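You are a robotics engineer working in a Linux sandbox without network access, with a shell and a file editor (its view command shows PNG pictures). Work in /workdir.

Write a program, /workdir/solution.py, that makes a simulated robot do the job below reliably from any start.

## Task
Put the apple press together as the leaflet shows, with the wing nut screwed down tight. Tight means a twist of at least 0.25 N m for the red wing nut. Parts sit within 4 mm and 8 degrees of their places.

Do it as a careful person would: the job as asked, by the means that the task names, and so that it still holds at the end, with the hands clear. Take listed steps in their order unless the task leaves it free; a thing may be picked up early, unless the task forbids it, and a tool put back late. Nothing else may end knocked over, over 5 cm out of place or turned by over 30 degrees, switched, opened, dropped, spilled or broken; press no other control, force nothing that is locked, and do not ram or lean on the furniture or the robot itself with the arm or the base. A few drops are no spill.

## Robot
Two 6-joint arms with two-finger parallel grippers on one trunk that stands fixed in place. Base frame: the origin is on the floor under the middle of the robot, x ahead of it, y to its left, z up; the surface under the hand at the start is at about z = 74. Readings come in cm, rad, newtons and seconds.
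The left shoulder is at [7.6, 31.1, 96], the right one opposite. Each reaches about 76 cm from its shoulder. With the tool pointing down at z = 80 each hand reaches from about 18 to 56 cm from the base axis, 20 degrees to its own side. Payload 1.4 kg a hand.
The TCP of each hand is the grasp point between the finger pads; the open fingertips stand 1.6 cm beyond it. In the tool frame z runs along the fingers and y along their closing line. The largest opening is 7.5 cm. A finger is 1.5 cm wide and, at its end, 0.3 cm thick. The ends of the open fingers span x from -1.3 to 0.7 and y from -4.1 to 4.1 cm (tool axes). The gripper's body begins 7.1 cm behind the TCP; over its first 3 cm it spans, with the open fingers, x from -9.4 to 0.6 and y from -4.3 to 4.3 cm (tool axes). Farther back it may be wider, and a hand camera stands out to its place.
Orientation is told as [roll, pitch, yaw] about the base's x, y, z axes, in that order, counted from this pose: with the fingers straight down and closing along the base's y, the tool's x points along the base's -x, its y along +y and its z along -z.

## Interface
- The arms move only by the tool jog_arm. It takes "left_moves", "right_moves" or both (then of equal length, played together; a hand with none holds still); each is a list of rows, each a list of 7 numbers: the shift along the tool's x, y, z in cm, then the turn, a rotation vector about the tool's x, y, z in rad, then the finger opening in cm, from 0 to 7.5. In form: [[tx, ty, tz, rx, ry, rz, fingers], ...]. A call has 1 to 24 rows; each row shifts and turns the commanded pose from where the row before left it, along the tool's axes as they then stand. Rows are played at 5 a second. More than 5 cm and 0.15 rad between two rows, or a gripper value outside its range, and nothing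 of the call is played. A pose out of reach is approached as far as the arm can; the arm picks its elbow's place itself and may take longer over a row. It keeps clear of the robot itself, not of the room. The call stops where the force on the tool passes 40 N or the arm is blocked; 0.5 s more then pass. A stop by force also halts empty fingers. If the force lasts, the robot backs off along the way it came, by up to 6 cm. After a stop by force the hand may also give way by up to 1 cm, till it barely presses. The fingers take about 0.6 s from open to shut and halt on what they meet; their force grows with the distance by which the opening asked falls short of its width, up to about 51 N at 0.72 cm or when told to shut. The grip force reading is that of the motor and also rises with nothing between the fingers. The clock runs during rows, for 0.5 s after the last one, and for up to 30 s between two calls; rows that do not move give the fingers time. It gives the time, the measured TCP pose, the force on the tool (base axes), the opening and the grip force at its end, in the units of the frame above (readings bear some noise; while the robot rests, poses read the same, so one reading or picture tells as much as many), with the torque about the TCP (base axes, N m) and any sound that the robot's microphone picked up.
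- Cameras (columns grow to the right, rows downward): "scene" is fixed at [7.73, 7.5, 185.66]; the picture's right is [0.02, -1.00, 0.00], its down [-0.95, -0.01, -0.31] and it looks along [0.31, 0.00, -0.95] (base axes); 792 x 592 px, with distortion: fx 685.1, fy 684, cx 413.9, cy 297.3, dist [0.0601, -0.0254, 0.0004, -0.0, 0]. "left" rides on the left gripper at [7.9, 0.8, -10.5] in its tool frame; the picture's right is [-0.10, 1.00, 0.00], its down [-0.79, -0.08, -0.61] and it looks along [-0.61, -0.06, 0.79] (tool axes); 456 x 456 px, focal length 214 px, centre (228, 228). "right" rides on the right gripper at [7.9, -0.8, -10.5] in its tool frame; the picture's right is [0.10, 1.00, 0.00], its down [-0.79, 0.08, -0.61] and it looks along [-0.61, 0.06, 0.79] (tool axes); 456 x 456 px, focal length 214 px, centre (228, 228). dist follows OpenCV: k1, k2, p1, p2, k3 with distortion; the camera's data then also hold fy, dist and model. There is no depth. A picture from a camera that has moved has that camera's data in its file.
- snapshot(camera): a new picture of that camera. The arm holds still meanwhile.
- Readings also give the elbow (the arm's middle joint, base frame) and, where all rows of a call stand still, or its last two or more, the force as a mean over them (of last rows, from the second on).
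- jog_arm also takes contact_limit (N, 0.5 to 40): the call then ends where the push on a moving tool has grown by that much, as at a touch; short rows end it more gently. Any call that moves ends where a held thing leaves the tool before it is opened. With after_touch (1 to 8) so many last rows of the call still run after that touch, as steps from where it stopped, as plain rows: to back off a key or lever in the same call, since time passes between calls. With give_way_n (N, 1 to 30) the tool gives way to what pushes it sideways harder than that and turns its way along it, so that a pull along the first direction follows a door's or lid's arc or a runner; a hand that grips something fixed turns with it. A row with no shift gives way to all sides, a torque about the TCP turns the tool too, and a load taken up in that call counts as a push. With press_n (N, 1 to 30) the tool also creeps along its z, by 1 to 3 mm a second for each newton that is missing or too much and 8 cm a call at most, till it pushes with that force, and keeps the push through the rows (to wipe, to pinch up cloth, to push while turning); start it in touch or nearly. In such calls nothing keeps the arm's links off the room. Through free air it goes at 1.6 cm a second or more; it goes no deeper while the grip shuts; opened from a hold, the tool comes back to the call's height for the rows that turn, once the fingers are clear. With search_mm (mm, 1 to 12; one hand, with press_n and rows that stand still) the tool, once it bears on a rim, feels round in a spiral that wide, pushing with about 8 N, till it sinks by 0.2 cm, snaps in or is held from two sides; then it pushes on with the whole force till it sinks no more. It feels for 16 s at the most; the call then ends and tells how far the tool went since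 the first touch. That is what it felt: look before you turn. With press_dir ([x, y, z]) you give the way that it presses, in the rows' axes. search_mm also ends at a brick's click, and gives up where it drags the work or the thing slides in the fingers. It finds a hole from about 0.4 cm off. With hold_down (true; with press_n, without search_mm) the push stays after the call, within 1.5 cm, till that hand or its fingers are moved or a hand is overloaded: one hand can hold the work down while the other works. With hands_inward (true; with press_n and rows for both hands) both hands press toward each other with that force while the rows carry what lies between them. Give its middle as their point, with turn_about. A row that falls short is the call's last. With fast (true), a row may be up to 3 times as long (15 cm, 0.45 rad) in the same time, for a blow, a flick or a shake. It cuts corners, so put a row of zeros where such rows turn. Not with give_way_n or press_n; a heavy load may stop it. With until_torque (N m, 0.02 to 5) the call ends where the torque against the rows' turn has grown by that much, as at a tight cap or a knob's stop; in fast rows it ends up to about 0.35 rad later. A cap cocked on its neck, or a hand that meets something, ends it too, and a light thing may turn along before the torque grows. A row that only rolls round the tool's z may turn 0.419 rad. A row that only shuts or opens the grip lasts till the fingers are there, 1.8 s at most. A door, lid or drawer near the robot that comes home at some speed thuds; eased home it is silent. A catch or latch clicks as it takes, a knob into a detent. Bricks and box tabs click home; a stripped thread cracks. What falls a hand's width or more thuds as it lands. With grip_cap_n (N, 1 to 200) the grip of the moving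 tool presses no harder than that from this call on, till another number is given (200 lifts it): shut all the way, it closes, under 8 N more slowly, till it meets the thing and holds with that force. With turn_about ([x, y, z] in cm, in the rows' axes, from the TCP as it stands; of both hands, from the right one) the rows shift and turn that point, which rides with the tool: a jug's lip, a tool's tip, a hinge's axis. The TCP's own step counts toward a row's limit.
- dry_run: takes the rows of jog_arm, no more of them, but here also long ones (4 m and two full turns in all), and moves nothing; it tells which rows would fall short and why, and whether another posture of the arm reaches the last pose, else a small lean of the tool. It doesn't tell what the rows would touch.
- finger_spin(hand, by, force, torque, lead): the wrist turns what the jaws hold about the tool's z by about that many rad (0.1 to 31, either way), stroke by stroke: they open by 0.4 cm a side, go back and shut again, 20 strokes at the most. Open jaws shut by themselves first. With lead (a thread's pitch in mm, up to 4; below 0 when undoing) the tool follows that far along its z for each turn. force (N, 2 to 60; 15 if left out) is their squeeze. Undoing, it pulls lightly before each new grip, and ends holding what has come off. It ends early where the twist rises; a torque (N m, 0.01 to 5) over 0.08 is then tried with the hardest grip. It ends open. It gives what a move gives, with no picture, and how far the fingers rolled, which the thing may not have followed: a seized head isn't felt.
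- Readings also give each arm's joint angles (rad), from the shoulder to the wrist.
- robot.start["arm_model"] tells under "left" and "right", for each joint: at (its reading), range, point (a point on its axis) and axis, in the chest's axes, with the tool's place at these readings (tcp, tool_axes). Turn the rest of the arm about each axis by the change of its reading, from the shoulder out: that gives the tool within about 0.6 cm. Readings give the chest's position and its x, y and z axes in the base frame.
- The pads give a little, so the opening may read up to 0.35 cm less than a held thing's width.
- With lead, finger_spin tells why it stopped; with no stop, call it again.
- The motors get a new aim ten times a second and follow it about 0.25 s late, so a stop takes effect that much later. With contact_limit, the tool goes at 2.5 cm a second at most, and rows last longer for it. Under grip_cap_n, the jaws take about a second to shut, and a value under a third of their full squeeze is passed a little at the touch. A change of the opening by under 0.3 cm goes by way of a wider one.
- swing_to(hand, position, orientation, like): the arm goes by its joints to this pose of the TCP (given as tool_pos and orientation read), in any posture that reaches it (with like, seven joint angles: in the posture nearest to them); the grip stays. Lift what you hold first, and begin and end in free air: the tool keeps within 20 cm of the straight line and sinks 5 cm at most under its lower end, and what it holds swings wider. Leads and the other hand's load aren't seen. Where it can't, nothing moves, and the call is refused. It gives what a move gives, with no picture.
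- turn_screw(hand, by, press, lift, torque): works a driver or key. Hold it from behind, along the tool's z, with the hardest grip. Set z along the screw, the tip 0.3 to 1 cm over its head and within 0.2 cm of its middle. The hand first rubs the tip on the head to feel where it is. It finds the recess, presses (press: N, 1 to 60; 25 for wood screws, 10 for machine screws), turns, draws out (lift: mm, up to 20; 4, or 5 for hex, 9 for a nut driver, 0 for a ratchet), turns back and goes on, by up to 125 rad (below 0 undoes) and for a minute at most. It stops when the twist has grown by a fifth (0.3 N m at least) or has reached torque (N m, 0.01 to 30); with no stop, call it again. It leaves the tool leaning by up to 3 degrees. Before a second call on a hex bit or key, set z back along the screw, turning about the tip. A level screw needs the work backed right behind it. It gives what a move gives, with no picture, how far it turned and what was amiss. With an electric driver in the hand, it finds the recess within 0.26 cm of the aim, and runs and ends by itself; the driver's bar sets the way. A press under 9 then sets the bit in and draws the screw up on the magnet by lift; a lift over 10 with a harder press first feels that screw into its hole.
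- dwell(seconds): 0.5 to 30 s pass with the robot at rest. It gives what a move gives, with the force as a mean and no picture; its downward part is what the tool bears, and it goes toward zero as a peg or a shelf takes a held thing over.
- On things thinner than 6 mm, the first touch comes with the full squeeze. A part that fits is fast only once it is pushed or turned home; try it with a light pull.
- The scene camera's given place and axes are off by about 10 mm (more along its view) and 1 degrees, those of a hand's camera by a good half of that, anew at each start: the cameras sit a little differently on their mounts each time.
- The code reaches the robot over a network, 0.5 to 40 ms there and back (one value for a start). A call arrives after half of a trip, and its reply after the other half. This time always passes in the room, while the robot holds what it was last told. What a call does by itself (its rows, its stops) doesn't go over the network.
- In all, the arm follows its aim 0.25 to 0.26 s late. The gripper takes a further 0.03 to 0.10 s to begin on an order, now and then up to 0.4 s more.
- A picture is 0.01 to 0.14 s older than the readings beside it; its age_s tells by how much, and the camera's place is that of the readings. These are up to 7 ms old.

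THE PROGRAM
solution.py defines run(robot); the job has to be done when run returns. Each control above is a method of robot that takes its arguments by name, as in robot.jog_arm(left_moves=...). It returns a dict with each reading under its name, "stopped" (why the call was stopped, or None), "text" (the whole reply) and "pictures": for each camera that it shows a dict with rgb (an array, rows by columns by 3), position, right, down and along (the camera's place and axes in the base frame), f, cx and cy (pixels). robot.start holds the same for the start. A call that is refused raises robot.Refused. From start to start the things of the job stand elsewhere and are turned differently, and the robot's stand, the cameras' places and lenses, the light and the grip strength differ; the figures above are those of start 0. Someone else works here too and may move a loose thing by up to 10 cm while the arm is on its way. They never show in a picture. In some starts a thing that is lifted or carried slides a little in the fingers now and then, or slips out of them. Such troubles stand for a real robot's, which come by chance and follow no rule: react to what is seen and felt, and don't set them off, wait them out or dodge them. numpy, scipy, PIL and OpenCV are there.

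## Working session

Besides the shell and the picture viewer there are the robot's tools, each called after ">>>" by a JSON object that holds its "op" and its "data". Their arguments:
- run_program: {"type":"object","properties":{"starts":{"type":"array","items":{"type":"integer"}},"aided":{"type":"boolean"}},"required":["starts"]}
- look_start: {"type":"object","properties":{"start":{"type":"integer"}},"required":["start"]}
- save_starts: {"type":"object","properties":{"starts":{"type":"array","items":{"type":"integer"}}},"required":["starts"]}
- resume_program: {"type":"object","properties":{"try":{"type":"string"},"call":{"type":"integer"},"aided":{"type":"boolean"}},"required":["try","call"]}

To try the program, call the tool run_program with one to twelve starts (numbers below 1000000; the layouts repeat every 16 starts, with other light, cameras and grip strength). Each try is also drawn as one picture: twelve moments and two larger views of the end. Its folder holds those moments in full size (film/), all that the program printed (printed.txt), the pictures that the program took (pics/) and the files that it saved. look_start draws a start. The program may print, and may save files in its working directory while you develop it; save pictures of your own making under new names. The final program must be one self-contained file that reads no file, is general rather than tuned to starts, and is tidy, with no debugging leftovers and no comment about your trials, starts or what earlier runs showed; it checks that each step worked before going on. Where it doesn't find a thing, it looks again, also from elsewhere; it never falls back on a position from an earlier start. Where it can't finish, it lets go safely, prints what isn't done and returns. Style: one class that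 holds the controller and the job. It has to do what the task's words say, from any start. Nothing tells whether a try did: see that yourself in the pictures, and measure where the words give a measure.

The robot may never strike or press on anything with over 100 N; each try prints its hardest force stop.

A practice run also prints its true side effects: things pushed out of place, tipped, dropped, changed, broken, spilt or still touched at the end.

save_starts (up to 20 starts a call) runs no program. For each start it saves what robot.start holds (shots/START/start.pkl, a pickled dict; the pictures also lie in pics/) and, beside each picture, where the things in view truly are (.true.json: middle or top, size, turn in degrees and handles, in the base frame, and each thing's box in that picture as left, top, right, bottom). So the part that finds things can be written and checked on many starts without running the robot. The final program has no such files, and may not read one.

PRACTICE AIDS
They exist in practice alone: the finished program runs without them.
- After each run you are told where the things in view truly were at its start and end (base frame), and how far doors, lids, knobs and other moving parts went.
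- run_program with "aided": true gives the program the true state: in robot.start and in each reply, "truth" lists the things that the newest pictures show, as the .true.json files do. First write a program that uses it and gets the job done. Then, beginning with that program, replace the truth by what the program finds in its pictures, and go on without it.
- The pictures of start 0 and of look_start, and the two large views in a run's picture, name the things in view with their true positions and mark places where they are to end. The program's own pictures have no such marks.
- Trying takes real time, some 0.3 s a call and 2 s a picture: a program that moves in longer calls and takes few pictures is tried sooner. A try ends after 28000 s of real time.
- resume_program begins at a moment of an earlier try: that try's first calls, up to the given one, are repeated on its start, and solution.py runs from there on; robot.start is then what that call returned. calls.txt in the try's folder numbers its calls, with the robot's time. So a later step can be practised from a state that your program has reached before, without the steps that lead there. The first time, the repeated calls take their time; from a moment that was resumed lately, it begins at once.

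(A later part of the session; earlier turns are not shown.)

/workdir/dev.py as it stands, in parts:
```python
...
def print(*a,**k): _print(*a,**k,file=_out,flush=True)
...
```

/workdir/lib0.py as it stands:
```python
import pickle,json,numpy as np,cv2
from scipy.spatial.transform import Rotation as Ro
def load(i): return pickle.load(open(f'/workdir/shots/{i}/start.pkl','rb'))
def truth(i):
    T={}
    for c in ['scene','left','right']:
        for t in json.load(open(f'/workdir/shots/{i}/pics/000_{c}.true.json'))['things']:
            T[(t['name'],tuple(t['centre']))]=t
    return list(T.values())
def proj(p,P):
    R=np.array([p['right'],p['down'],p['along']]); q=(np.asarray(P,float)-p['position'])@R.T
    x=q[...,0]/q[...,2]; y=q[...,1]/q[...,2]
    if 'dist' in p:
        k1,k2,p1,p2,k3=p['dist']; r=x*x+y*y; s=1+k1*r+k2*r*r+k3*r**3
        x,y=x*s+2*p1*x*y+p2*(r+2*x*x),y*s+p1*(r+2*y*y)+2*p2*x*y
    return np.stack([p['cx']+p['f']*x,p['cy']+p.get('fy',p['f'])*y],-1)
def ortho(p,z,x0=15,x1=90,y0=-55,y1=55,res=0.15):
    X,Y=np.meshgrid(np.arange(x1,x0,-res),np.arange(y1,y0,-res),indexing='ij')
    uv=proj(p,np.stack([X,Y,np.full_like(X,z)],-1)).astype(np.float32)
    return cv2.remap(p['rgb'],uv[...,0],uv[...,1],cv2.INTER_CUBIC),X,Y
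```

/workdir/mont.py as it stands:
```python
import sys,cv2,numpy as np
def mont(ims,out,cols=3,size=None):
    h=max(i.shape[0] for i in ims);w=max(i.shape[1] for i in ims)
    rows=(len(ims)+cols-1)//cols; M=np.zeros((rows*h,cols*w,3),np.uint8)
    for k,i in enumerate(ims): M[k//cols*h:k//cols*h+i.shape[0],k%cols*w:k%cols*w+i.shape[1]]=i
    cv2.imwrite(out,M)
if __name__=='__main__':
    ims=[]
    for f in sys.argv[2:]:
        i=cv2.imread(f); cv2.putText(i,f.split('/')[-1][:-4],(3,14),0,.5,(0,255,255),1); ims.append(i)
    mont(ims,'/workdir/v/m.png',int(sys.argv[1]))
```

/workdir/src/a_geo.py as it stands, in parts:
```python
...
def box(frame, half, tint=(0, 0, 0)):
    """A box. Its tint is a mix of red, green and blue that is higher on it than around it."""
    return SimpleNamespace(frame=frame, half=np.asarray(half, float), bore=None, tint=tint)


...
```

```bash
cd /workdir; cat src/d_job.py
```

```text
    # ------------------------------------------------------------ picking up

    def best_pick(self, hand, thing, hold, obstacles=None):
        """The cost of taking a thing with a grip, and the turn of the thing's frame that suits it."""
        obstacles = self.obstacles(hand, thing) if obstacles is None else obstacles
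        best = np.inf, HERE
        for turned in HALF_TURNS if thing.kind in ("stave", "nut") else ALL_TURNS:
            frame = thing.frame @ turned @ hold.frame
            cost = strain(hand, frame, 3.5, lambda: gap(placed(frame, hand_balls(hold.width + 1.4)), obstacles, 1.0))
            best = (float(cost), turned) if cost < best[0] else best
        return best

    def pick(self, hand, thing, hold):
        """Takes a thing with a grip. Tells whether the hand has it."""
        turned = self.best_pick(hand, thing, hold)[1]
        self.park(OTHER[hand])
        self.fingers(hand, hold.width + 1.6)
        if not self.travel(hand, shifted(thing.frame @ turned @ hold.frame, 3.6 * UP)):
            return False
        for _ in range(3):
            view, before = self.picture(hand), thing.frame
            target = self.rack if thing.slot is not None else thing
            found = self.fit_thing(view, target, target.frame, spread((0.5, 0.5, 0.1), (0.004, 0.004, 0.02)))
            if not found.good:
                return False
            self.put_down(target, found.frame)
            goal = thing.frame @ turned @ hold.frame
            self.steer(hand, shifted(goal, 2.9 * UP))
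            if np.linalg.norm(thing.frame[:3, 3] - before[:3, 3]) < 1.0:
                break
        if not self.steer(hand, goal, 1.0, 0.6, contact_limit=15):
            self.rise(hand, 3.0)
            return False
        self.steer(hand, goal, 0.7)
        self.fingers(hand, 0)
        if not -0.45 < self.width(hand) - hold.width < 0.3:
            self.fingers(hand, hold.width + 1.6)
            self.rise(hand, 3.0)
            return False
        thing.in_hand = inverse(hold.frame)
        thing.in_hand[[0, 2], 3] = (inverse(self.where(hand)) @ thing.frame)[[0, 2], 3]
        thing.hand, thing.slot, thing.width = hand, None, self.width(hand)
        return self.rise(hand, 3.0, 0.5)

    # ------------------------------------------------------------ putting in

    def see_load(self, view, thing):
        """Fits a held thing in its hand's picture. Tells whether it is there."""
        hand = self.tool_in(view)
        frame, axes = hand @ thing.in_hand, hand[:3, :3]
        pivot = hand[:3, 3] - frame[:3, 3]
        steady = spread((0.07, 0.1, 0.2), (0.015, 0.03, 0.015), axes @ turn(1, -0.93), pivot)
        found = fit(view, frame, self.shape(thing), steady, self.screens(view, thing))
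        slid = fit(view, frame, self.shape(thing), spread((0.5, 0.1, 0.5), (0.02, 0.15, 0.02), axes, pivot),
                   self.screens(view, thing))
        found = slid if slid.merit > found.merit + 0.08 else found
        if found.share > 0.42:
            thing.in_hand = inverse(hand) @ found.frame
        return found.share > 0.42

    def load_at(self, thing):
        return self.where(thing.hand) @ thing.in_hand

    def lower(self, thing, goal, height, stride, gain):
        """Lowers a held part to a height over its goal, drawing it toward the goal's axis. Tells if nothing stops it."""
        def above(level):
            return self.as_read(hand, shifted(goal, level * UP) @ inverse(thing.in_hand))

        hand = thing.hand
        if not hand:
            return False
        ordered = level = self.load_at(thing)[2, 3] - goal[2, 3]
        while ordered > height + 0.01:
            following = max(height, ordered - stride)
            nudge = nudge_between(above(ordered), above(following)) + gain * nudge_between(self.read(hand), above(level))
            if not self.glide(hand, nudge, 0.25):
                return False
            ordered, level = following, self.load_at(thing)[2, 3] - goal[2, 3]
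            if level - ordered > 0.55:
                return False
        return True

    def insert(self, thing, place, mouth):
        """Starts a held part into a place, given in the base's frame, that it enters at the height `mouth` over it.

        Gives the place's pose, or None where the part doesn't go in.
        """
        hand = thing.hand
        if not self.travel(hand, shifted(self.base.frame @ place, (mouth + 1.3) * UP) @ inverse(thing.in_hand)):
            return None
        for offset in TRIES:
            view = self.picture(hand)
            base = self.see_base(view)
            if not thing.hand or not self.see_load(view, thing):
                return None
            goal = (self.base.frame if base is None else base) @ place
            goal = shifted(goal, turn(2, yaw_of(self.where(hand))) @ np.r_[offset, 0])
            hover = shifted(goal, (mouth + 1.1) * UP) @ inverse(thing.in_hand)
            self.steer(hand, hover)
            if self.lower(thing, goal, mouth + 0.15, 0.32, 0.6) and (
                    self.thread_on(goal) if thing is self.nut else self.lower(thing, goal, mouth - 0.9, 0.35, 0.2)):
                return goal
            self.steer(hand, hover)
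        return None

    def let_go(self, thing, frame, rise):
        hand, thing.hand = thing.hand, None
        self.put_down(thing, frame)
        self.fingers(hand, self.width(hand) + 0.9)
        self.glide(hand, nudge_between(self.read(hand), self.as_read(hand, shifted(self.where(hand), rise * UP))), 0.7)

    def check(self, hand, thing):
        view = self.picture(hand)
        self.see_base(view)
        return self.fit_thing(view, thing, thing.frame, spread((0.05, 0.05, 0.4), (0.01, 0.01, 0.01)))

    def plan_part(self, thing, seat, mouth):
        """The best hand and grip to bring a round part to its seat, its place in the base's frame and where to let go."""
        best = SimpleNamespace(cost=np.inf)
        for hand in HANDS:
            obstacles = FURNITURE + self.solids(thing, arms=False)
            for hold in GRIPS[thing.kind]:
                price, taken = self.best_pick(hand, thing, hold, obstacles)
                balls = hand_balls(hold.width + 0.8)
                for turned in ALL_TURNS if price + hold.cost < best.cost else []:
                    place = pose((0, 0, seat - RING_TOP)) @ turned
                    frame = self.base.frame @ place @ hold.frame
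                    turned_on = self.base.frame @ place @ upright(0, 0, 0, -FIRST_TURN * (thing is self.nut)) @ hold.frame
                    if min(ease(hand, shifted(frame, (mouth + 1.3) * UP)), ease(hand, turned_on)) < 0:
                        continue
                    swing = abs(wrap(yaw_of(self.base.frame @ place) - yaw_of(thing.frame @ taken)))
                    for level in np.linspace(max(mouth - 1.0, 0), 0, int(mouth) + 1):
                        lowered = shifted(frame, level * UP)
                        cost = strain(hand, lowered, mouth + 1.3 - level, gap(placed(lowered, balls), obstacles, 1.0))
                        if not np.isfinite(cost):
                            break
                        cost += price + hold.cost + 0.5 * level + 0.5 * swing
                        if cost < best.cost:
                            best = SimpleNamespace(cost=cost, hand=hand, hold=hold, place=place, early=level)
        return best

    def set_part(self, thing):
        seat, entry = SEATS[self.parts.index(thing)]
        mouth = entry - seat
        way = self.plan_part(thing, seat, mouth)
        if not np.isfinite(way.cost) or not self.pick(way.hand, thing, way.hold):
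            return False
        goal = self.insert(thing, way.place, mouth)
        if goal is None:
            return False
        if thing is self.nut:
            goal = upright(*goal[:3, 3], yaw_of(self.load_at(thing)))
        else:
            self.lower(thing, goal, way.early or -0.5, 1.0 if mouth > 3 else 0.4, 0.0)
        if thing.hand:
            self.let_go(thing, goal, max(3.0, SPINDLE_TOP + 3.0 - self.where(way.hand)[2, 3]))
        self.check(way.hand, thing)
        thing.done = True
        return True

    # ------------------------------------------------------------ the wing nut

    def swivel(self, hand, angle, pace, **options):
        """Turns the hand about the spindle, by `pace` to a row."""
        start, axis = self.where(hand), self.base.frame
        arc = [self.as_read(hand, axis @ upright(0, 0, 0, part) @ inverse(axis) @ start)
               for part in np.linspace(0, angle, int(abs(angle) / pace) + 2)]
        return self.play(hand, [nudged(self.aim[hand], nudge_between(arc[0], frame)) for frame in arc[1:]], **options)

    def thread_on(self, goal):
        """Turns the held nut on the spindle's tip under a light push. Tells whether it then stands a pull."""
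        hand = self.nut.hand
        self.lower(self.nut, goal, -0.4, 0.3, 0.2)
        self.swivel(hand, -FIRST_TURN, 4 * DEG)
        before = self.where(hand)[2, 3]
        self.rise(hand, 1.2, 0.3)
        if self.nut.hand and self.where(hand)[2, 3] - before < 0.6:
            return self.rise(hand, -0.8, 0.3)
        self.rise(hand, 0.6)
        return False

    def plan_strokes(self):
        """The hand, its grip and the heading from which it best turns the nut by a quarter."""
        def cost(hand, hold, heading):
            return hold.cost + sum(strain(hand, upright(*self.nut.frame[:2, 3], SEATS[-1][0] - 1, heading - part * DEG)
                                          @ hold.frame, 1.2, 1.0) for part in (-8, 45, 96))

        return min(product(HANDS, STROKE_GRIPS, np.arange(-60, 150, 5) * DEG), key=lambda way: cost(*way))

    def see_nut(self, hand, doubt):
        """Notes how the nut on the spindle is turned and how high it is. Tells whether it shows."""
        view = self.picture(hand)
        found = self.fit_thing(view, self.nut, self.nut.frame, spread((0.05, 0.05, 0.1), (0.003, 0.003, doubt)))
        if found.share > 0.42:
            self.nut.frame = upright(*found.frame[:3, 3], yaw_of(found.frame))
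        return found.share > 0.42

    def stroke(self, hand, angle, twists):
        """Turns the gripped nut; once it bears, in small steps with the twist read at rest. Tells whether it is tight."""
        nut, before = self.nut, yaw_of(self.where(hand))
        running = np.median(twists or [0.1])
        pace = 7 * DEG if nut.frame[2, 3] > NUT_SEAT + 0.12 else 3 * DEG
        free = self.swivel(hand, -angle, pace, until_torque=0.3)
        twist = self.reading[hand + "_ft_torque"][2]
        if free and twist < running + 0.15:
            twists.append(twist)
        for _ in range(0 if free else 60):
            if twist > running + TIGHT or wrap(before - yaw_of(self.where(hand))) > angle:
                break
            self.swivel(hand, -2 * DEG, DEG)
            twist = self.reading[hand + "_ft_torque"][2]
        turned = wrap(yaw_of(self.where(hand)) - before)
        nut.frame = nut.frame @ upright(0, 0, PITCH * turned / (2 * np.pi), turned)
        return twist > running + TIGHT

    def screw_down(self):
        """Turns the nut down by quarters, holding it by hub and by wing tips in turn, till it is tight."""
        hand, hold, first = self.plan_strokes()
        self.park(OTHER[hand])
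        self.fingers(hand, OPEN)
        nut, twists, unsure, tight = self.nut, [], False, False
        if not self.travel(hand, shifted(upright(*nut.frame[:3, 3], first) @ hold.frame, 3.5 * UP)):
            return False
        for count in range(45):
            heading = first + 5 * DEG - (first + 5 * DEG - yaw_of(nut.frame)) % (np.pi / 2)
            frame = upright(*nut.frame[:3, 3], heading) @ hold.frame
            self.swivel(hand, wrap(yaw_of(frame) - yaw_of(self.where(hand))), 7 * DEG)
            self.steer(hand, frame, 0.8)
            by_hub = abs(wrap(heading - yaw_of(nut.frame), np.pi)) < 1
            if unsure or count % 4 < 2 and by_hub or nut.frame[2, 3] < NUT_SEAT + 0.03:
                self.see_nut(hand, 0.6 if unsure else 0.1)
                unsure = abs(wrap(heading - yaw_of(nut.frame), np.pi / 2)) > 6 * DEG
                if unsure:
                    continue
            self.fingers(hand, 0)
            unsure = abs(self.width(hand) - (2.5 if by_hub else 5.95)) > 0.2
            tight = not unsure and self.stroke(hand, heading - first + 91 * DEG, twists)
            self.fingers(hand, OPEN)
            if tight:
                break
        self.rise(hand, 4.0)
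        return tight and nut.frame[2, 3] < NUT_SEAT + 0.2

    # ------------------------------------------------------------ staves

    def plan_staves(self):
        """For each set of filled sockets, as bits, the step that fills the others at the least cost."""
        fixed = FURNITURE + put(self.base.frame, BASE_SOLIDS) + put(self.leaflet.frame, [LEAFLET])
        seated = [box(self.base.frame @ socket, STAVE) for socket in SOCKETS]
        filled = (np.arange(1024)[:, None] >> np.arange(10)) & 1
        costs, ways = np.full((10, 1024), np.inf), np.empty((10, 1024), object)
        for hand, hold in product(HANDS, GRIPS["stave"]):
            picks = sorted(self.best_pick(hand, stave, hold)[0] for stave in self.racked())[:3]
            if not np.isfinite(picks[0]):
                continue
            price = hold.cost + (hand == "right") + np.minimum(picks, 6).mean()
            balls = hand_balls(hold.width + 0.8)
            for k, turned, early in product(range(10), HALF_TURNS, (0.0, 0.7)):
                frame = shifted(seated[k].frame @ turned @ hold.frame, early * UP)
                if ease(hand, frame) > 0:
                    rooms = np.where(filled & (np.arange(10) != k), gaps(placed(frame, balls), seated, 1.0), 1.0).min(1)
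                    rooms = np.minimum(rooms, gap(placed(frame, balls), fixed, 1.0))
                    cost = price + 1.5 * early + strain(hand, frame, 2.8 - early, rooms) + np.zeros(1024)
                    ways[k, cost < costs[k]] = SimpleNamespace(socket=k, hand=hand, hold=hold, turned=turned, early=early)
                    costs[k] = np.minimum(costs[k], cost)
        total, plan = np.zeros(1024), {}
        for state in range(1022, -1, -1):
            total[state], k = min((min(costs[k, state], 1e3) + total[state | 1 << k], k) for k in range(10) if not state >> k & 1)
            plan[state] = ways[k, state]
        return plan

    def set_stave(self):
        self.plan = self.plan or self.plan_staves()
        way = self.plan[self.filled]
        stave = min(self.racked(), key=lambda stave: self.best_pick(way.hand, stave, way.hold)[0]
                    - 0.2 * SIDE[way.hand] * stave.frame[1, 3])
        if not self.pick(way.hand, stave, way.hold):
            return False
        goal = self.insert(stave, SOCKETS[way.socket] @ way.turned, RING_TOP - FLOOR)
        if goal is None:
            return False
        self.lower(stave, goal, way.early or -0.4, 0.6, 0.0)
        if stave.hand:
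            self.let_go(stave, goal, 3.3 - way.early)
        self.check(way.hand, stave)
        stave.done = True
        self.filled |= 1 << way.socket
        return True

    # ------------------------------------------------------------ the job

    def recover(self):
        """After a step that went wrong: frees the hands and looks where the loose things are."""
        if any(thing.hand for thing in self.things):
            raise RuntimeError("stuck with a part in the hand")
        for thing in [self.rack] + self.parts:
            if not thing.done:
                self.put_down(thing, None)
        self.survey()
        self.plan = None

    def persist(self, step, *things):
        for _ in range(4):
            if step(*things):
                return
            self.recover()
        raise RuntimeError("gave up")

    def build(self):
        self.begin()
        for _ in SOCKETS:
            self.persist(self.set_stave)
        for part in self.parts:
            self.persist(self.set_part, part)
        self.persist(self.screw_down)
        for hand in HANDS:
            self.park(hand)
```

```bash
cd /workdir; cat dev.py; cat x9.py; cat x10.py; cat ev.sh; cat an1.py; cat crop.py; cat ld.py; cat bases.json; ls; ls runs
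```

```text
# ================================================================ development only
import pickle,time,os
np.set_printoptions(suppress=True,precision=2,linewidth=220)
def overlay(view,items,z=3,crop=None,name=None):
    "items: (frame,shape,screens)"
    im=cv2.resize(np.clip(255*(view.rgb/255)**.8,0,255).astype(np.uint8)[...,::-1],None,fx=z,fy=z,interpolation=cv2.INTER_CUBIC)
    A=[]
    for frame,shape,screens in items:
        px,n,t,_=traced(view,frame,shape,screens)
        if not len(px): continue
        o,s=edge_offsets(view,px,n,t,1.25); A.append(px)
        for p,oo,ss in zip(px,o,s):
            cv2.circle(im,tuple(((p+.5)*z*8-4).astype(int).tolist()),7,(0,255,0) if abs(oo)<.6 and ss>3 else (255,0,255),-1,cv2.LINE_AA,3)
    if crop and A:
        A=np.vstack(A);c=((A.min(0)+A.max(0))/2*z).astype(int); c=np.clip(c,crop//2,np.array(im.shape[1::-1])-crop//2); im=im[c[1]-crop//2:c[1]+crop//2,c[0]-crop//2:c[0]+crop//2].copy()
    if name: cv2.putText(im,name,(3,16),0,.5,(0,255,255),1)
    return im
_fit=fit
MM=np.array([10,10,10,57.3,57.3,57.3])
_out=open('dbg.txt','a');_print=print
def print(*a,**k): _print(*a,**k,file=_out,flush=True)
LOG=[];PEND={}
def fit(view,frame,shape,doubt,screens=()):
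    t=time.time();r=_fit(view,frame,shape,doubt,screens)
    import sys; who=sys._getframe(1); th=who.f_locals.get('thing'); tag=who.f_code.co_name+(':'+th.kind if th else '')
    print('   fit',getattr(view,'n',''),view.name,tag,'share %.2f/%d'%(r.share,r.count),nudge_between(frame,r.frame)*[1,1,1,57.3,57.3,57.3],'sd',(np.sqrt(np.diag(r.doubt))*[10,10,10,57.3,57.3,57.3]).round(1))
    LOG.append(dict(n=view.n,tag=tag,cam=view.frame.copy(),prior=frame,frame=r.frame,doubt=doubt,screens=[vars(s) for s in screens]))
    if r.share>.3:
        PEND.setdefault('items',[]).append((SimpleNamespace(**vars(view)),r.frame,shape,screens))
    return r
def flush():
    it=PEND.pop('items',None)
    if it:
        v=it[-1][0];os.makedirs('ov',exist_ok=True)
        cv2.imwrite('ov/%03d_%s.jpg'%(v.n,v.name),overlay(v,[(v.frame@inverse(a.frame)@f,s,put(v.frame@inverse(a.frame),c)) for a,f,s,c in it],z=2))
class Spy:
    def __init__(s,r,n=0): s.r=r;s.start=r.start;s.Refused=r.Refused;s.n=n;s.truth=None
    def __getattr__(s,k):
        def f(**a):
            r=getattr(s.r,k)(**a);s.n+=1
            ex=[l for l in r['text'].split('\n') if l and not l.startswith(('time','left_','right_','chest','left joints','right joints'))]
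            if (ex and k!='snapshot') or r['stopped']: print('   call',s.n,k,r['stopped'],ex)
            if r.get('truth'): s.truth=r['truth']
            return r
        return f
class Dev(ApplePress):
    def picture(self,name):
        flush();v=super().picture(name);v.n=self.robot.n;os.makedirs('raw',exist_ok=True);cv2.imwrite('raw/%03d_%s.png'%(v.n,name),v.rgb[...,::-1].astype(np.uint8))
        LOG.append(dict(n=v.n,tag='picture',name=name,given=v.given,errors=self.errors.copy(),mount=self.mount,width={h:self.width(h) for h in HANDS},truth=self.robot.truth));return v
    def travel(self,hand,frame):
        t=time.time();r=super().travel(hand,frame)
        print('  travel',self.robot.n,hand,frame[:3,3],r,'%.1fs'%(time.time()-t),'t=%.0f'%self.reading['time'],'off',nudge_between(frame,self.where(hand))*[1,1,1,57.3,57.3,57.3]);return r
    def tru(self,name,near=None):
        L=[t for t in self.robot.truth or [] if name in t['name']]
        if near is not None and L: L=[min(L,key=lambda t:np.linalg.norm(np.array(t['centre'])-near))]
        return [(t['centre'],t['yaw'],t['tilt']) for t in L]
    def pick(self,hand,thing,hold):
        print('PICK',self.robot.n,thing.kind,hand,'w',hold.width,'tilt',round(np.arccos(-hold.frame[2,2])/DEG),thing.frame[:3,3])
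        r=super().pick(hand,thing,hold);print('  picked',r,self.width(hand));return r
    def insert(self,thing,place,mouth):
        r=super().insert(thing,place,mouth);print('  inserted',self.robot.n,r is not None);return r
    def lower(self,thing,goal,height,stride,gain):
        r=super().lower(thing,goal,height,stride,gain)
        if thing.hand: print('   lower',round(height*10,1),r,nudge_between(goal,self.load_at(thing))*MM,self.reading[thing.hand+'_force'])
        return r
    def swivel(self,hand,angle,pace,**o):
        r=super().swivel(hand,angle,pace,**o)
        if self.width(hand)<7: print('   swivel',self.robot.n,round(angle*57.3),r,self.width(hand),self.reading[hand+'_ft_torque'][2],self.nut.frame[:3,3],round(yaw_of(self.nut.frame)*57.3))
        return r
    def fingers(self,hand,opening,**o):
        super().fingers(hand,opening,**o)
        if not opening and self.nut.done and abs(self.width(hand)-2.45)>.1 and abs(self.width(hand)-5.93)>.1: print('   shut',self.robot.n,self.width(hand),self.reading[hand+'_grip_force'])
    def see_nut(self,hand,doubt):
        r=super().see_nut(hand,doubt);print('   nut',r,self.nut.frame[:3,3],round(yaw_of(self.nut.frame)*57.3),self.tru('nut'));return r
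    def check(self,hand,thing):
        r=super().check(hand,thing);print('  check',thing.kind,self.tru(thing.kind,thing.frame[:3,3]) if thing.frame is not None else None);return r
    def recover(self):
        print('RECOVER',self.robot.n,'t=%.0f'%self.reading['time']);self.keep('rec%d'%self.robot.n);return super().recover()
    def persist(self,step,*things):
        if things or step.__name__=='screw_down': self.keep(things[0].kind if things else 'screw')
        return super().persist(step,*things)
    def keep(self,tag):
        flush();d={k:v for k,v in vars(self).items() if k not in('robot','reading')}
        pickle.dump((self.robot.n,d),open('state_%s.pkl'%tag,'wb'));pickle.dump(LOG,open('log.pkl','wb'));print('KEPT',tag,'call',self.robot.n)
    def report(self):
        for h in HANDS:
            e=self.errors[ERRORS[h]];print(h,'q',e[:6]*57.3,'sag',e[6:9]*1e4,'sh',e[9:12],'he',e[12:15],e[15:]*57.3)
        print('base',self.base.frame[:3,3],yaw_of(self.base.frame)*57.3)
        for t in self.things[1:9]: print(t.kind,None if t.frame is None else t.frame[:3,3],end='; ')
        print()
def resumed(robot,path):
    n,d=pickle.load(open('/workdir/runs/'+path,'rb'));j=Dev.__new__(Dev);vars(j).update(d);j.robot=Spy(robot,n);j.reading=robot.start;return j
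def run(robot):
    j=Dev(Spy(robot));t=time.time()
    try: j.build();print('DONE')
    except RuntimeError as e: print('FAILED',e);_print('FAILED',e)
    finally: j.keep('end');j.report();print('real %.0f s'%(time.time()-t))
def run(robot):
    j=resumed(robot,'010_start0/state_spacer.pkl');j.nut=j.parts[5];j.plan=None;j.filled=1023
    for t in j.things: t.width=0
    for t in j.staves+j.parts[:4]: t.done=True
    try:
        for p in j.parts[4:]: j.persist(j.set_part,p)
        j.persist(j.screw_down);j.park('right');print('DONE')
    finally: j.keep('end')
#!/bin/bash
# compact event log of a run
python3 - "$@" <<'P'
import sys,glob,re
for f in sorted(sum([glob.glob('/workdir/runs/%s*/dbg.txt'%a) for a in sys.argv[1:]],[])):
    print('==',f.split('/')[-2]);cur=''
    for l in open(f):
        l=l.rstrip();w=l.split()
        if not w: continue
        if w[0]=='PICK':
            if cur: print(cur)
            cur='%s %s %s w%s t%s:'%(w[1],w[2],w[3][0],w[5],w[7])
        elif w[0]=='fit':
            sh=w[5].split('/')[0];tag=w[3].replace('fit_thing:','').replace('see_load','L').replace('see_base','B').split(':')[0]
            if cur and float(sh)<.62: cur+=' %s@%s=%s'%(tag,w[1],w[5])
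        elif w[0]=='lower' and w[2]=='False': cur+=' x'
        elif w[0]=='picked' and w[1]=='False': cur+=' NOPICK'
        elif w[0]=='inserted': cur+=' in' if w[2]=='True' else ' NOT-IN'
        elif w[0]=='travel' and ' False ' in l: cur+=' NOTRAVEL@'+w[1]
        elif w[0]=='call': cur+=' [%s %s]'%(w[1],re.sub(r'.*\[','',l)[1:75])
        elif w[0]=='shut': cur+=' shut'+w[2]
        elif w[0] in('RECOVER','FAILED','DONE','real','NOTE'): cur+=' '+l.strip()
    print(cur)
P
from ld import *
import sys
B=json.load(open('bases.json'))
for run in sys.argv[1:]:
    d=glob.glob(f'runs/{run}*')[0];L=pickle.load(open(d+'/log.pkl','rb'));print('==',run)
    P={l['n']:l for l in L if l['tag']=='picture'}
    tb=B[str(int(d.split('start')[1])%16)]
    ax=np.array([round(tb[0]*2)/2,round(tb[1]*2)/2,RING_TOP])
    for n,p in P.items():
        F=[l for l in L if l['n']==n and l['tag']!='picture']
        ld=[f for f in F if f['tag'].startswith('see_load')];b=[f for f in F if f['tag']=='see_base']
        if not ld or not b: continue
        kind=ld[0]['tag'].split(':')[1];mid={'stave':0,'hoop':.95,'plate':2.15,'spacer':1.75,'collar':.6,'nut':1.5}[kind]
        rel=lambda f,cam:carry(inverse(inverse(b[0]['cam'])@b[0]['frame'])@inverse(cam)@f,(0,0,mid))
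        cam=ld[0]['cam'];e=[rel(ld[0]['prior'],cam)]+[rel(f['frame'],cam) for f in ld]
        T=[t for t in p['truth'] if kind in t['name']]
        if not T: continue
        t=min(T,key=lambda t:np.linalg.norm(np.array(t['centre'])-ax-e[0]));tt=np.array(t['centre'])-ax
        v=cam[:3,2].copy();h=np.arctan2(v[1],v[0]);R=turn(2,h).T
        print(n,kind,p['name'][0],'w%.1f'%p['width'][p['name']],'tilt',t['tilt'],*[(10*R@(x-tt)).round(1) for x in e])
import sys,cv2,glob,numpy as np
from mont import mont
# crop.py run cols zoom x0,y0,x1,y1 items(n | on)   pictures are turned upright
run,cols,z,c=sys.argv[1],int(sys.argv[2]),float(sys.argv[3]),[int(a) for a in sys.argv[4].split(',')]
ims=[]
for it in sys.argv[5:]:
    ov=it[0]=='o';n=int(it.lstrip('o'));f=glob.glob(f'runs/{run}*/{"ov" if ov else "raw"}/{n:03d}_*')
    if not f: print('none',it);continue
    im=cv2.imread(f[0]);k=2 if ov else 1
    if not ov: im=(255*(im/255)**.8).astype(np.uint8)
    if 'scene' not in f[0]: im=im[::-1,::-1]
    im=cv2.resize(im[c[1]*k:c[3]*k,c[0]*k:c[2]*k],None,fx=z/k,fy=z/k,interpolation=cv2.INTER_CUBIC);cv2.putText(im,it,(3,14),0,.5,(0,255,255),1);ims.append(im)
mont(ims,'v/m.png',cols)
for f in('src/a_geo.py','src/b_vis.py','dbg.py'): exec(open('/workdir/'+f).read())
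import pickle,glob,json
from mont import mont
np.set_printoptions(suppress=True,precision=2,linewidth=200)
def views(run):
    d=glob.glob(f'/workdir/runs/{run}*')[0];L=pickle.load(open(d+'/log.pkl','rb'));P=[l for l in L if l['tag']=='picture']
    F=[f for f in sorted(glob.glob(d+'/pics/*.png')) if '/000_' not in f][-len(P):];V={}
    for l,f in zip(P,F):
        j=json.load(open(f[:-3]+'json'));j['rgb']=cv2.imread(f)[...,::-1];v=view_of(j);v.name=l['name'];v.n=l['n'];v.log=l
        v.fits=[a for a in L if a['n']==l['n'] and a['tag']!='picture'];V[v.n]=v
        for a in v.fits: a['screens']=[SimpleNamespace(**s) for s in a['screens']]
        if v.fits: v.frame=v.fits[0]['cam']
    return V
{"0": [49.4, -3.5, 0.0], "1": [59.3, 6.1, 0.0], "2": [54.5, -8.6, 0.0], "3": [49.4, -3.4, 0.0], "4": [59.6, -3.5, 0.0], "5": [54.5, -3.4, 0.0], "6": [54.4, 11.4, 0.0], "7": [49.5, -3.5, 0.0], "8": [59.6, 1.5, 0.0], "9": [49.4, 1.5, 0.0], "10": [44.5, -3.4, 0.0], "11": [54.4, 11.6, 0.0], "12": [44.5, -3.2, 0.0], "13": [44.5, -3.4, 0.0], "14": [49.5, -3.8, -2.0], "15": [49.5, -3.5, 0.0]}NOTES.md
__pycache__
an1.py
b1.pkl
b1.py
b2.py
b3.py
b4.py
bases.json
build.sh
c1.py
crop.py
dbg.py
dev.py
e1.py
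e2.py
e3.py
ev.sh
f1.py
head.py
kin.py
kin2.py
ld.py
lib0.py
mont.py
p1.py
p2.py
pics
plot.py
runs
shots
solution.py
src
start0
t1.py
t2.py
t3.py
t4.py
t5.py
t6.py
t7.py
v
vis0.py
x1.py
x10.py
x11.py
x2.py
x3.py
x4.py
x5.py
x6.py
x7.py
x8.py
x9.py
002_start8
003_start10
004_start10
005_start10
006_start10
007_start0
007_start1
008_start0
009_start0
010_start0
011_start0
012_start0
013_start0
014_start0
015_start0
016_start0
017_start0
018_start12
018_start3
018_start4
018_start6
019_start4
```

View /workdir/start0/pics/000_scene.png

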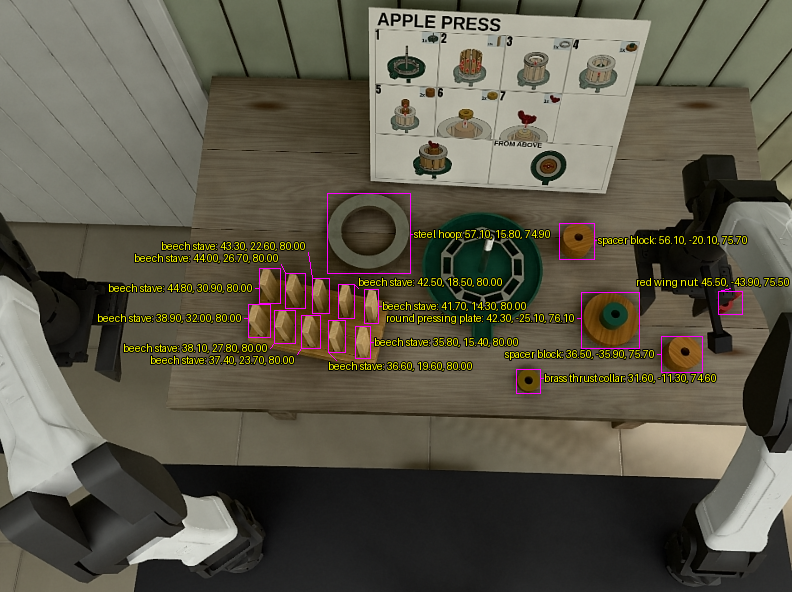

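```bash
cd /workdir; ./ev.sh 018; ls runs/018_start4 runs/018_start4/raw | head -80 | tr '\n' ' '; cat shots/0/pics/*scene*.true.json 2>/dev/null | head -c 900; ls shots/0 shots/0/pics; cat t4.py; cat dbg.py
```

```text
== 018_start12
62 stave l w1.2 t25: rack@65=0.51/335 NOPICK RECOVER 65 t=168 hoop@67=0.21/286 hoop@67=0.35/122 hoop@67=0.21/335 collar@67=0.21/83 collar@67=0.15/83 collar@67=0.26/83 B@69=0.58/509 collar@69=0.25/69 collar@69=0.24/36 collar@69=0.25/78 collar@72=0.45/52 B@75=0.58/486 collar@75=0.31/63 collar@75=0.31/83 collar@75=0.32/43 collar@78=0.36/59 collar@78=0.32/83 collar@78=0.35/36 B@81=0.55/465 collar@81=0.34/58 collar@81=0.35/83 collar@81=0.28/83 collar@84=0.37/50 collar@84=0.34/43 B@87=0.57/319 collar@87=0.30/43 collar@87=0.32/83 collar@87=0.28/84 collar@90=0.26/32 B@93=0.58/476 collar@93=0.28/45 collar@93=0.36/55 collar@93=0.34/70 FAILED can't find the collar real 285 s
== 018_start3
44 stave l w1.2 t25: rack@47=0.57/334 in x stave@66=0.33/80
66 stave l w1.2 t25: in
90 stave l w1.2 t25: rack@93=0.58/311 x in
122 stave l w1.2 t25: x x in x stave@166=0.60/48
166 stave l w2.8 t40: [168 heard: thud']] rack@169=0.60/232 in
189 stave r w1.2 t45: rack@195=0.58/303 in
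218 stave l w1.2 t45: in
244 stave l w1.2 t40: in
268 stave l w1.2 t30: x in
301 stave l w1.2 t30: in
326 hoop l w2.4 t20: L@337=0.30/220 L@337=0.56/201 in x
352 plate r w4.0 t25: in x B@378=0.56/135 plate@378=0.30/18
378 spacer r w5.2 t25: x x x x x x x B@442=0.61/109 x B@449=0.61/108 x [463 heard: thud']] in real 958 s
== 018_start4
37 stave l w2.8 t35: rack@40=0.59/202 in
61 stave r w1.2 t65: x x in
107 stave r w1.2 t65: rack@111=0.58/140 x x in
148 stave r w1.2 t65: x in
184 stave l w1.2 t65: rack@189=0.50/151 NOPICK RECOVER 189 t=318 hoop@191=0.58/331
191 stave l w1.2 t65: rack@194=0.56/154 in
216 stave l w1.2 t45: in
241 stave l w1.2 t45: rack@245=0.56/194 in
265 stave l w1.2 t70: x x x in x
317 stave l w1.2 t45: x in
349 stave l w1.2 t45: in
370 hoop l w2.4 t40: in x
395 plate r w4.0 t45: in plate@425=0.00/0
425 spacer r w5.2 t45: [434 stopped in row 11 (right hand): the held thing left the tool; the commande] NOTRAVEL@434 NOT-IN RECOVER 434 t=687 spacer@437=0.41/122 spacer@437=0.41/122 B@439=0.61/98 spacer@439=0.38/111 spacer@439=0.45/113 spacer@439=0.46/112 spacer@442=0.34/116
443 spacer r w5.2 t45: spacer@447=0.00/0 NOPICK RECOVER 447 t=721 spacer@450=0.39/122 spacer@450=0.39/122 spacer@452=0.44/115 spacer@452=0.41/113 spacer@452=0.28/122 spacer@455=0.34/117 spacer@455=0.42/108 spacer@458=0.40/122 spacer@458=0.33/106 spacer@458=0.34/107 spacer@461=0.31/98 spacer@461=0.39/97 spacer@464=0.31/59 spacer@464=0.43/65 spacer@464=0.42/57 spacer@467=0.33/120 spacer@467=0.38/111 spacer@470=0.55/63
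471 spacer r w5.2 t45: L@483=0.57/92 in real 984 s
== 018_start6
42 stave l w1.2 t25: rack@45=0.59/456 in
66 stave l w1.2 t25: rack@69=0.53/308 in
89 stave l w2.8 t35: rack@93=0.53/201 in
114 stave l w1.2 t50: rack@117=0.52/220 NOPICK RECOVER 117 t=213
119 stave l w1.2 t20: rack@122=0.50/311 NOPICK RECOVER 122 t=227
124 stave l w1.2 t20: rack@127=0.53/314 in
149 stave l w1.2 t25: in
173 stave l w1.2 t25: rack@176=0.51/260 NOPICK RECOVER 176 t=324
178 stave l w1.2 t25: rack@181=0.51/260 NOPICK RECOVER 181 t=337
183 stave l w1.2 t25: rack@186=0.53/259 in
208 stave l w1.2 t55: in stave@232=0.59/69
232 stave l w1.2 t30: rack@236=0.57/177 in stave@257=0.57/25
257 stave l w1.2 t50: in
281 stave l w1.2 t30: in
305 hoop l w2.4 t30: in
332 plate l w4.0 t55: in B@361=0.50/48 plate@361=0.00/0
361 spacer l w5.2 t30: in real 802 s
runs/018_start4: calls.txt dbg.txt film film.png log.pkl ov pics printed.txt raw solution.py state_end.pkl state_hoop.pkl state_plate.pkl state_rec189.pkl state_rec434.pkl state_rec447.pkl state_spacer.pkl  runs/018_start4/raw: 004_scene.png 007_right.png 009_right.png 012_right.png 014_right.png 016_right.png 018_right.png 024_left.png 026_left.png 028_left.png 030_left.png 032_left.png 034_left.png 037_scene.png 040_left.png 048_left.png 061_left.png 067_right.png 075_right.png 085_right.png 094_right.png 107_right.png 111_right.png 119_right.png 128_right.png 134_right.png 148_right.png 153_right.png 161_right.png 170_right.png 184_right.png 189_left.png 191_scene.png 194_left.png 202_left.png 216_left.png 219_left.png 228_left.png 241_left.png 245_left.png 253_left.png 265_left.png 269_left.png 277_left.png 287_left.png 293_left.png 303_left.png 317_left.png 320_left.png 327_left.png 336_left.png 349_left.png 352_left.png 359_left.png 370_left.png 373_left.png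 381_left.png 395_left.png 401_right.png 408_right.png {"time_s": 0.0, "things": [{"name": "beech stave", "centre": [44.8, 30.9, 80.0], "size": [1.2, 2.8, 10.0], "yaw": -101.0, "tilt": 0, "foot_top_z": [75.0, 85.0], "box": [259, 268, 280, 303]}, {"name": "beech stave", "centre": [44.0, 26.7, 80.0], "size": [1.2, 2.8, 10.0], "yaw": -101.0, "tilt": 0, "foot_top_z": [75.0, 85.0], "box": [285, 273, 305, 308]}, {"name": "beech stave", "centre": [43.3, 22.6, 80.0], "size": [1.2, 2.8, 10.0], "yaw": -101.0, "tilt": 0, "foot_top_z": [75.0, 85.0], "box": [312, 278, 329, 313]}, {"name": "beech stave", "centre": [42.5, 18.5, 80.0], "size": [1.2, 2.8, 10.0], "yaw": -101.0, "tilt": 0, "foot_top_z": [75.0, 85.0], "box": [338, 284, 354, 318]}, {"name": "beech stave", "centre": [41.7, 14.3, 80.0], "size": [1.2, 2.8, 10.0], "yaw": -101.0, "tilt": 0, "foot_top_z": [75.0, 85.0], "box": [364, 289, 378, 323]}, {"name": "beech stave", "centre": [38.9, 32.0, 80.0],shots/0:
pics
start.pkl

shots/0/pics:
000_left.json
000_left.png
000_left.true.json
000_right.json
000_right.png
000_right.true.json
000_scene.json
000_scene.png
000_scene.true.json
for f in('src/a_geo.py','src/b_vis.py','dbg.py'): exec(open(f).read())
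import json,time
from lib0 import truth,load
from mont import mont
np.set_printoptions(suppress=True,precision=1,linewidth=200)
SOLIDS['rack']=[RACK_SOLID]+[box(p,STAVE) for p in RACK_PLACES];SOLIDS['leaflet']=[LEAFLET];SOLIDS['base']=BASE_SOLIDS
ims=[]
for i in range(16):
    s=load(i);v=view_of(s['pictures']['scene']);sc=[];out=[];it=[];t=time.time()
    for k in('base','leaflet','rack','hoop','plate','spacer','spacer','collar','nut'):
        sh=base_shape if k=='base' else shape_of(SOLIDS[k])
        rs=[fit(v,f,sh,spread((.8,.8,.8),(.02,.02,.1)),sc) for f in candidates(v,k,sc)]
        out.append(k[:3]+' '+','.join('%.2f/%d'%(r.share,r.count) for r in rs))
        if rs:
            r=max(rs,key=lambda r:r.merit)
            if r.share>.4: it.append((r.frame,sh,list(sc))); sc+=put(r.frame,SOLIDS[k])
    print(i,round(time.time()-t,1),' | '.join(out))
    ims.append(overlay(v,it,z=1,name=str(i))[:450,100:])
mont(ims[:9],'v/m.png',3);mont(ims[9:],'v/m2.png',3)
def overlay(view,items,z=3,crop=None,name=None):
    "items: (frame,shape,screens)"
    im=cv2.resize(np.clip(255*(view.rgb/255)**.8,0,255).astype(np.uint8)[...,::-1],None,fx=z,fy=z,interpolation=cv2.INTER_CUBIC)
    A=[]
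    for frame,shape,screens in items:
        px,n,t,_=traced(view,frame,shape,screens)
        if not len(px): continue
        o,s=edge_offsets(view,px,n,t,1.25); A.append(px)
        for p,oo,ss in zip(px,o,s):
            cv2.circle(im,tuple(((p+.5)*z*8-4).astype(int).tolist()),7,(0,255,0) if abs(oo)<.6 and ss>3 else (255,0,255),-1,cv2.LINE_AA,3)
    if crop and A:
        A=np.vstack(A);c=((A.min(0)+A.max(0))/2*z).astype(int); c=np.clip(c,crop//2,np.array(im.shape[1::-1])-crop//2); im=im[c[1]-crop//2:c[1]+crop//2,c[0]-crop//2:c[0]+crop//2].copy()
    if name: cv2.putText(im,name,(3,16),0,.5,(0,255,255),1)
    return im
```

```bash
cd /workdir; python3 - <<'P'
import cv2,numpy as np
from mont import mont
def L(r,n,box,z):
    import glob
    f=glob.glob(f'runs/{r}/raw/{n:03d}_*')[0];im=cv2.imread(f)
    if 'scene' not in f: im=im[::-1,::-1]
    im=cv2.resize(im[box[1]:box[3],box[0]:box[2]],None,fx=z,fy=z,interpolation=cv2.INTER_CUBIC);cv2.putText(im,r[4:]+' %d'%n,(3,14),0,.5,(0,255,255),1);return im
a=[L('018_start4',437,(250,120,650,420),1.5),L('018_start12',67,(250,180,650,480),1.5),L('018_start4',470,(28,100,428,400),1.5),L('018_start6',45,(28,100,428,400),1.5)]
mont(a,'v/m.png',2)
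P
```

```text
(no output)
```

View /workdir/v/m.png

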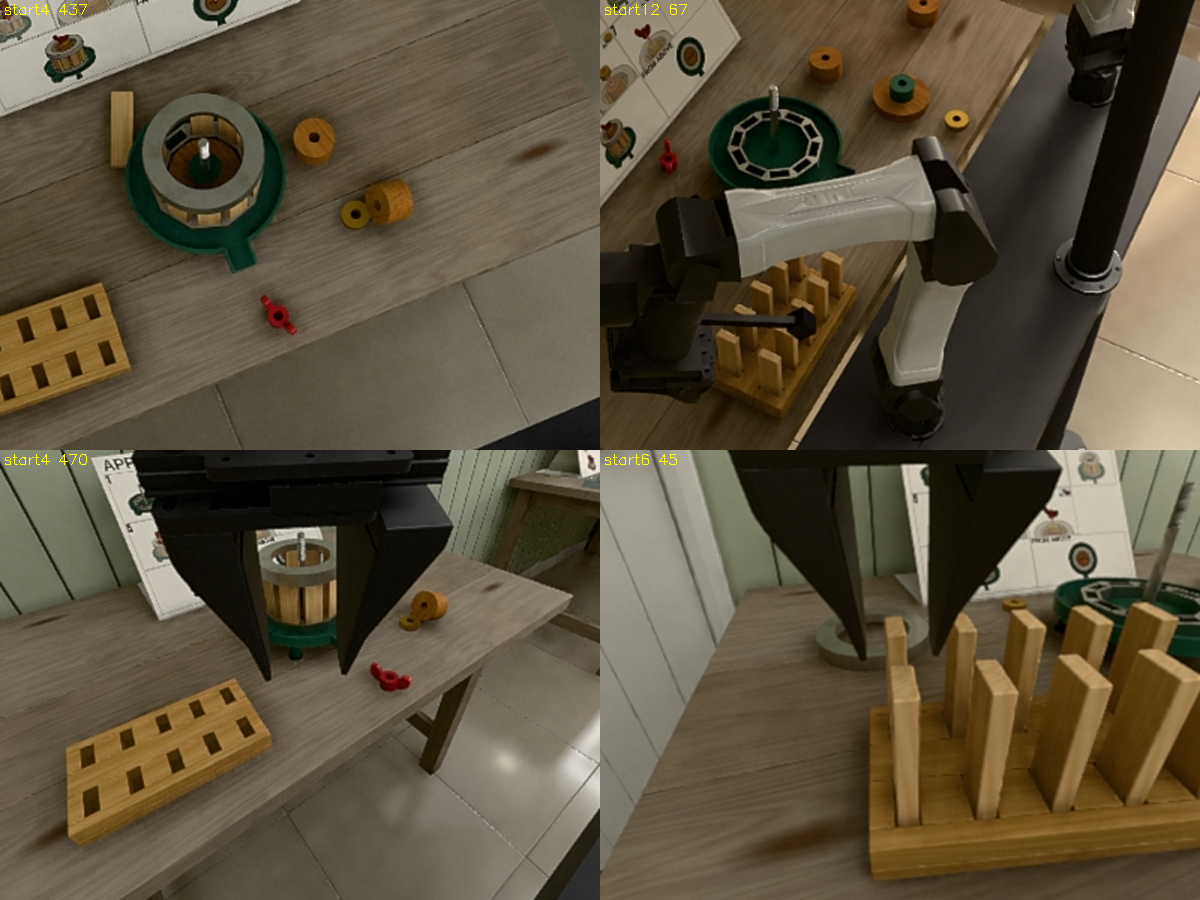

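```bash
cd /workdir; cat lib0.py | head -40; python3 - <<'P'
import json,glob
for i in range(16):
    j=json.load(open(f'shots/{i}/pics/000_scene.json'));t=json.load(open(f'shots/{i}/pics/000_scene.true.json'))['things']
    print(i,j['position'],j['f'],[ (x['name'].split()[-1][:3],round(x['centre'][0]),round(x['centre'][1])) for x in t if 'stave' not in x['name']],[[round(sum(x['centre'][k] for x in t if 'stave' in x['name'])/max(1,sum('stave' in x['name'] for x in t))) for k in(0,1)]])
P
```

```text
import pickle,json,numpy as np,cv2
from scipy.spatial.transform import Rotation as Ro
def load(i): return pickle.load(open(f'/workdir/shots/{i}/start.pkl','rb'))
def truth(i):
    T={}
    for c in ['scene','left','right']:
        for t in json.load(open(f'/workdir/shots/{i}/pics/000_{c}.true.json'))['things']:
            T[(t['name'],tuple(t['centre']))]=t
    return list(T.values())
def proj(p,P):
    R=np.array([p['right'],p['down'],p['along']]); q=(np.asarray(P,float)-p['position'])@R.T
    x=q[...,0]/q[...,2]; y=q[...,1]/q[...,2]
    if 'dist' in p:
        k1,k2,p1,p2,k3=p['dist']; r=x*x+y*y; s=1+k1*r+k2*r*r+k3*r**3
        x,y=x*s+2*p1*x*y+p2*(r+2*x*x),y*s+p1*(r+2*y*y)+2*p2*x*y
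    return np.stack([p['cx']+p['f']*x,p['cy']+p.get('fy',p['f'])*y],-1)
def ortho(p,z,x0=15,x1=90,y0=-55,y1=55,res=0.15):
    X,Y=np.meshgrid(np.arange(x1,x0,-res),np.arange(y1,y0,-res),indexing='ij')
    uv=proj(p,np.stack([X,Y,np.full_like(X,z)],-1)).astype(np.float32)
    return cv2.remap(p['rgb'],uv[...,0],uv[...,1],cv2.INTER_CUBIC),X,Y
0 [7.73, 7.5, 185.66] 685.1 [('hoo', 57, 16), ('pla', 42, -25), ('blo', 36, -36), ('blo', 56, -20), ('col', 32, -11), ('nut', 46, -44)] [[40, 23]]
1 [18.54, -79.91, 187.35] 800.9 [('hoo', 69, 38), ('pla', 65, -14), ('blo', 45, -33), ('blo', 55, -24), ('col', 52, -16), ('nut', 64, -25)] [[49, 30]]
2 [15.35, -12.17, 181.86] 708.8 [('hoo', 58, 14), ('pla', 52, -44), ('blo', 43, -25), ('blo', 60, -31), ('col', 42, -35), ('nut', 69, -35)] [[40, 18]]
3 [9.92, 4.1, 187.1] 656.0 [('hoo', 53, 30), ('pla', 48, -36), ('blo', 32, -23), ('blo', 30, -10), ('col', 36, -30), ('nut', 54, -19)] [[36, 24]]
4 [17.59, 10.13, 220.75] 800.9 [('hoo', 65, 20), ('pla', 69, -27), ('blo', 47, -30), ('blo', 59, -18), ('col', 49, -19), ('nut', 40, -5)] [[47, 24]]
5 [9.1, -13.2, 219.39] 800.9 [('hoo', 64, 30), ('pla', 38, -21), ('blo', 44, -31), ('blo', 47, -40), ('col', 61, -18), ('nut', 59, -25)] [[41, 23]]
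6 [21.76, -8.57, 182.52] 695.5 [('hoo', 64, 42), ('pla', 48, -21), ('blo', 40, -5), ('blo', 66, -21), ('col', 69, 19), ('nut', 56, -6)] [[41, 36]]
7 [6.3, 4.47, 183.77] 665.4 [('hoo', 57, 22), ('pla', 34, -26), ('blo', 61, -39), ('blo', 32, -10), ('col', 46, -37), ('nut', 61, -30)] [[35, 23]]
8 [4.48, 17.07, 218.04] 800.9 [('hoo', 67, 22), ('pla', 56, -24), ('blo', 44, -36), ('blo', 71, -32), ('col', 68, -22), ('bas', 58, 2)] [[48, 31]]
9 [13.56, -17.55, 177.53] 754.0 [('hoo', 53, 32), ('pla', 37, -18), ('blo', 32, -4), ('blo', 56, -22), ('col', 46, -32), ('nut', 48, -20)] [[35, 25]]
10 [10.49, 15.59, 189.28] 742.6 [('hoo', 52, 30), ('pla', 36, -26), ('blo', 51, -23), ('blo', 64, -33), ('col', 46, 17), ('nut', 47, -36)] [[34, 23]]
11 [5.97, 8.8, 179.23] 698.0 [('hoo', 59, 39), ('pla', 44, -8), ('blo', 46, -26), ('blo', 45, -18), ('col', 56, -10), ('nut', 53, -27)] [[41, 38]]
12 [-16.39, 96.11, 214.94] 800.9 [('hoo', 49, 24), ('pla', 34, -25), ('blo', 39, -44), ('blo', 48, -25), ('col', 24, -25), ('nut', 59, 4)] [[29, 22]]
13 [4.21, 5.79, 185.24] 660.6 [('hoo', 58, 32), ('pla', 38, -24), ('blo', 62, -36), ('blo', 33, -36), ('col', 53, -26)] [[30, 25]]
14 [23.28, -59.5, 166.43] 655.5 [('hoo', 58, 19), ('pla', 43, -23), ('blo', 75, -32), ('blo', 63, -38), ('col', 63, -21), ('nut', 32, -27)] [[42, 28]]
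15 [4.78, 3.67, 178.83] 713.2 [('hoo', 55, 25), ('pla', 34, -21), ('blo', 41, -39), ('blo', 61, -32), ('col', 63, 1), ('nut', 58, -20)] [[37, 26]]
```

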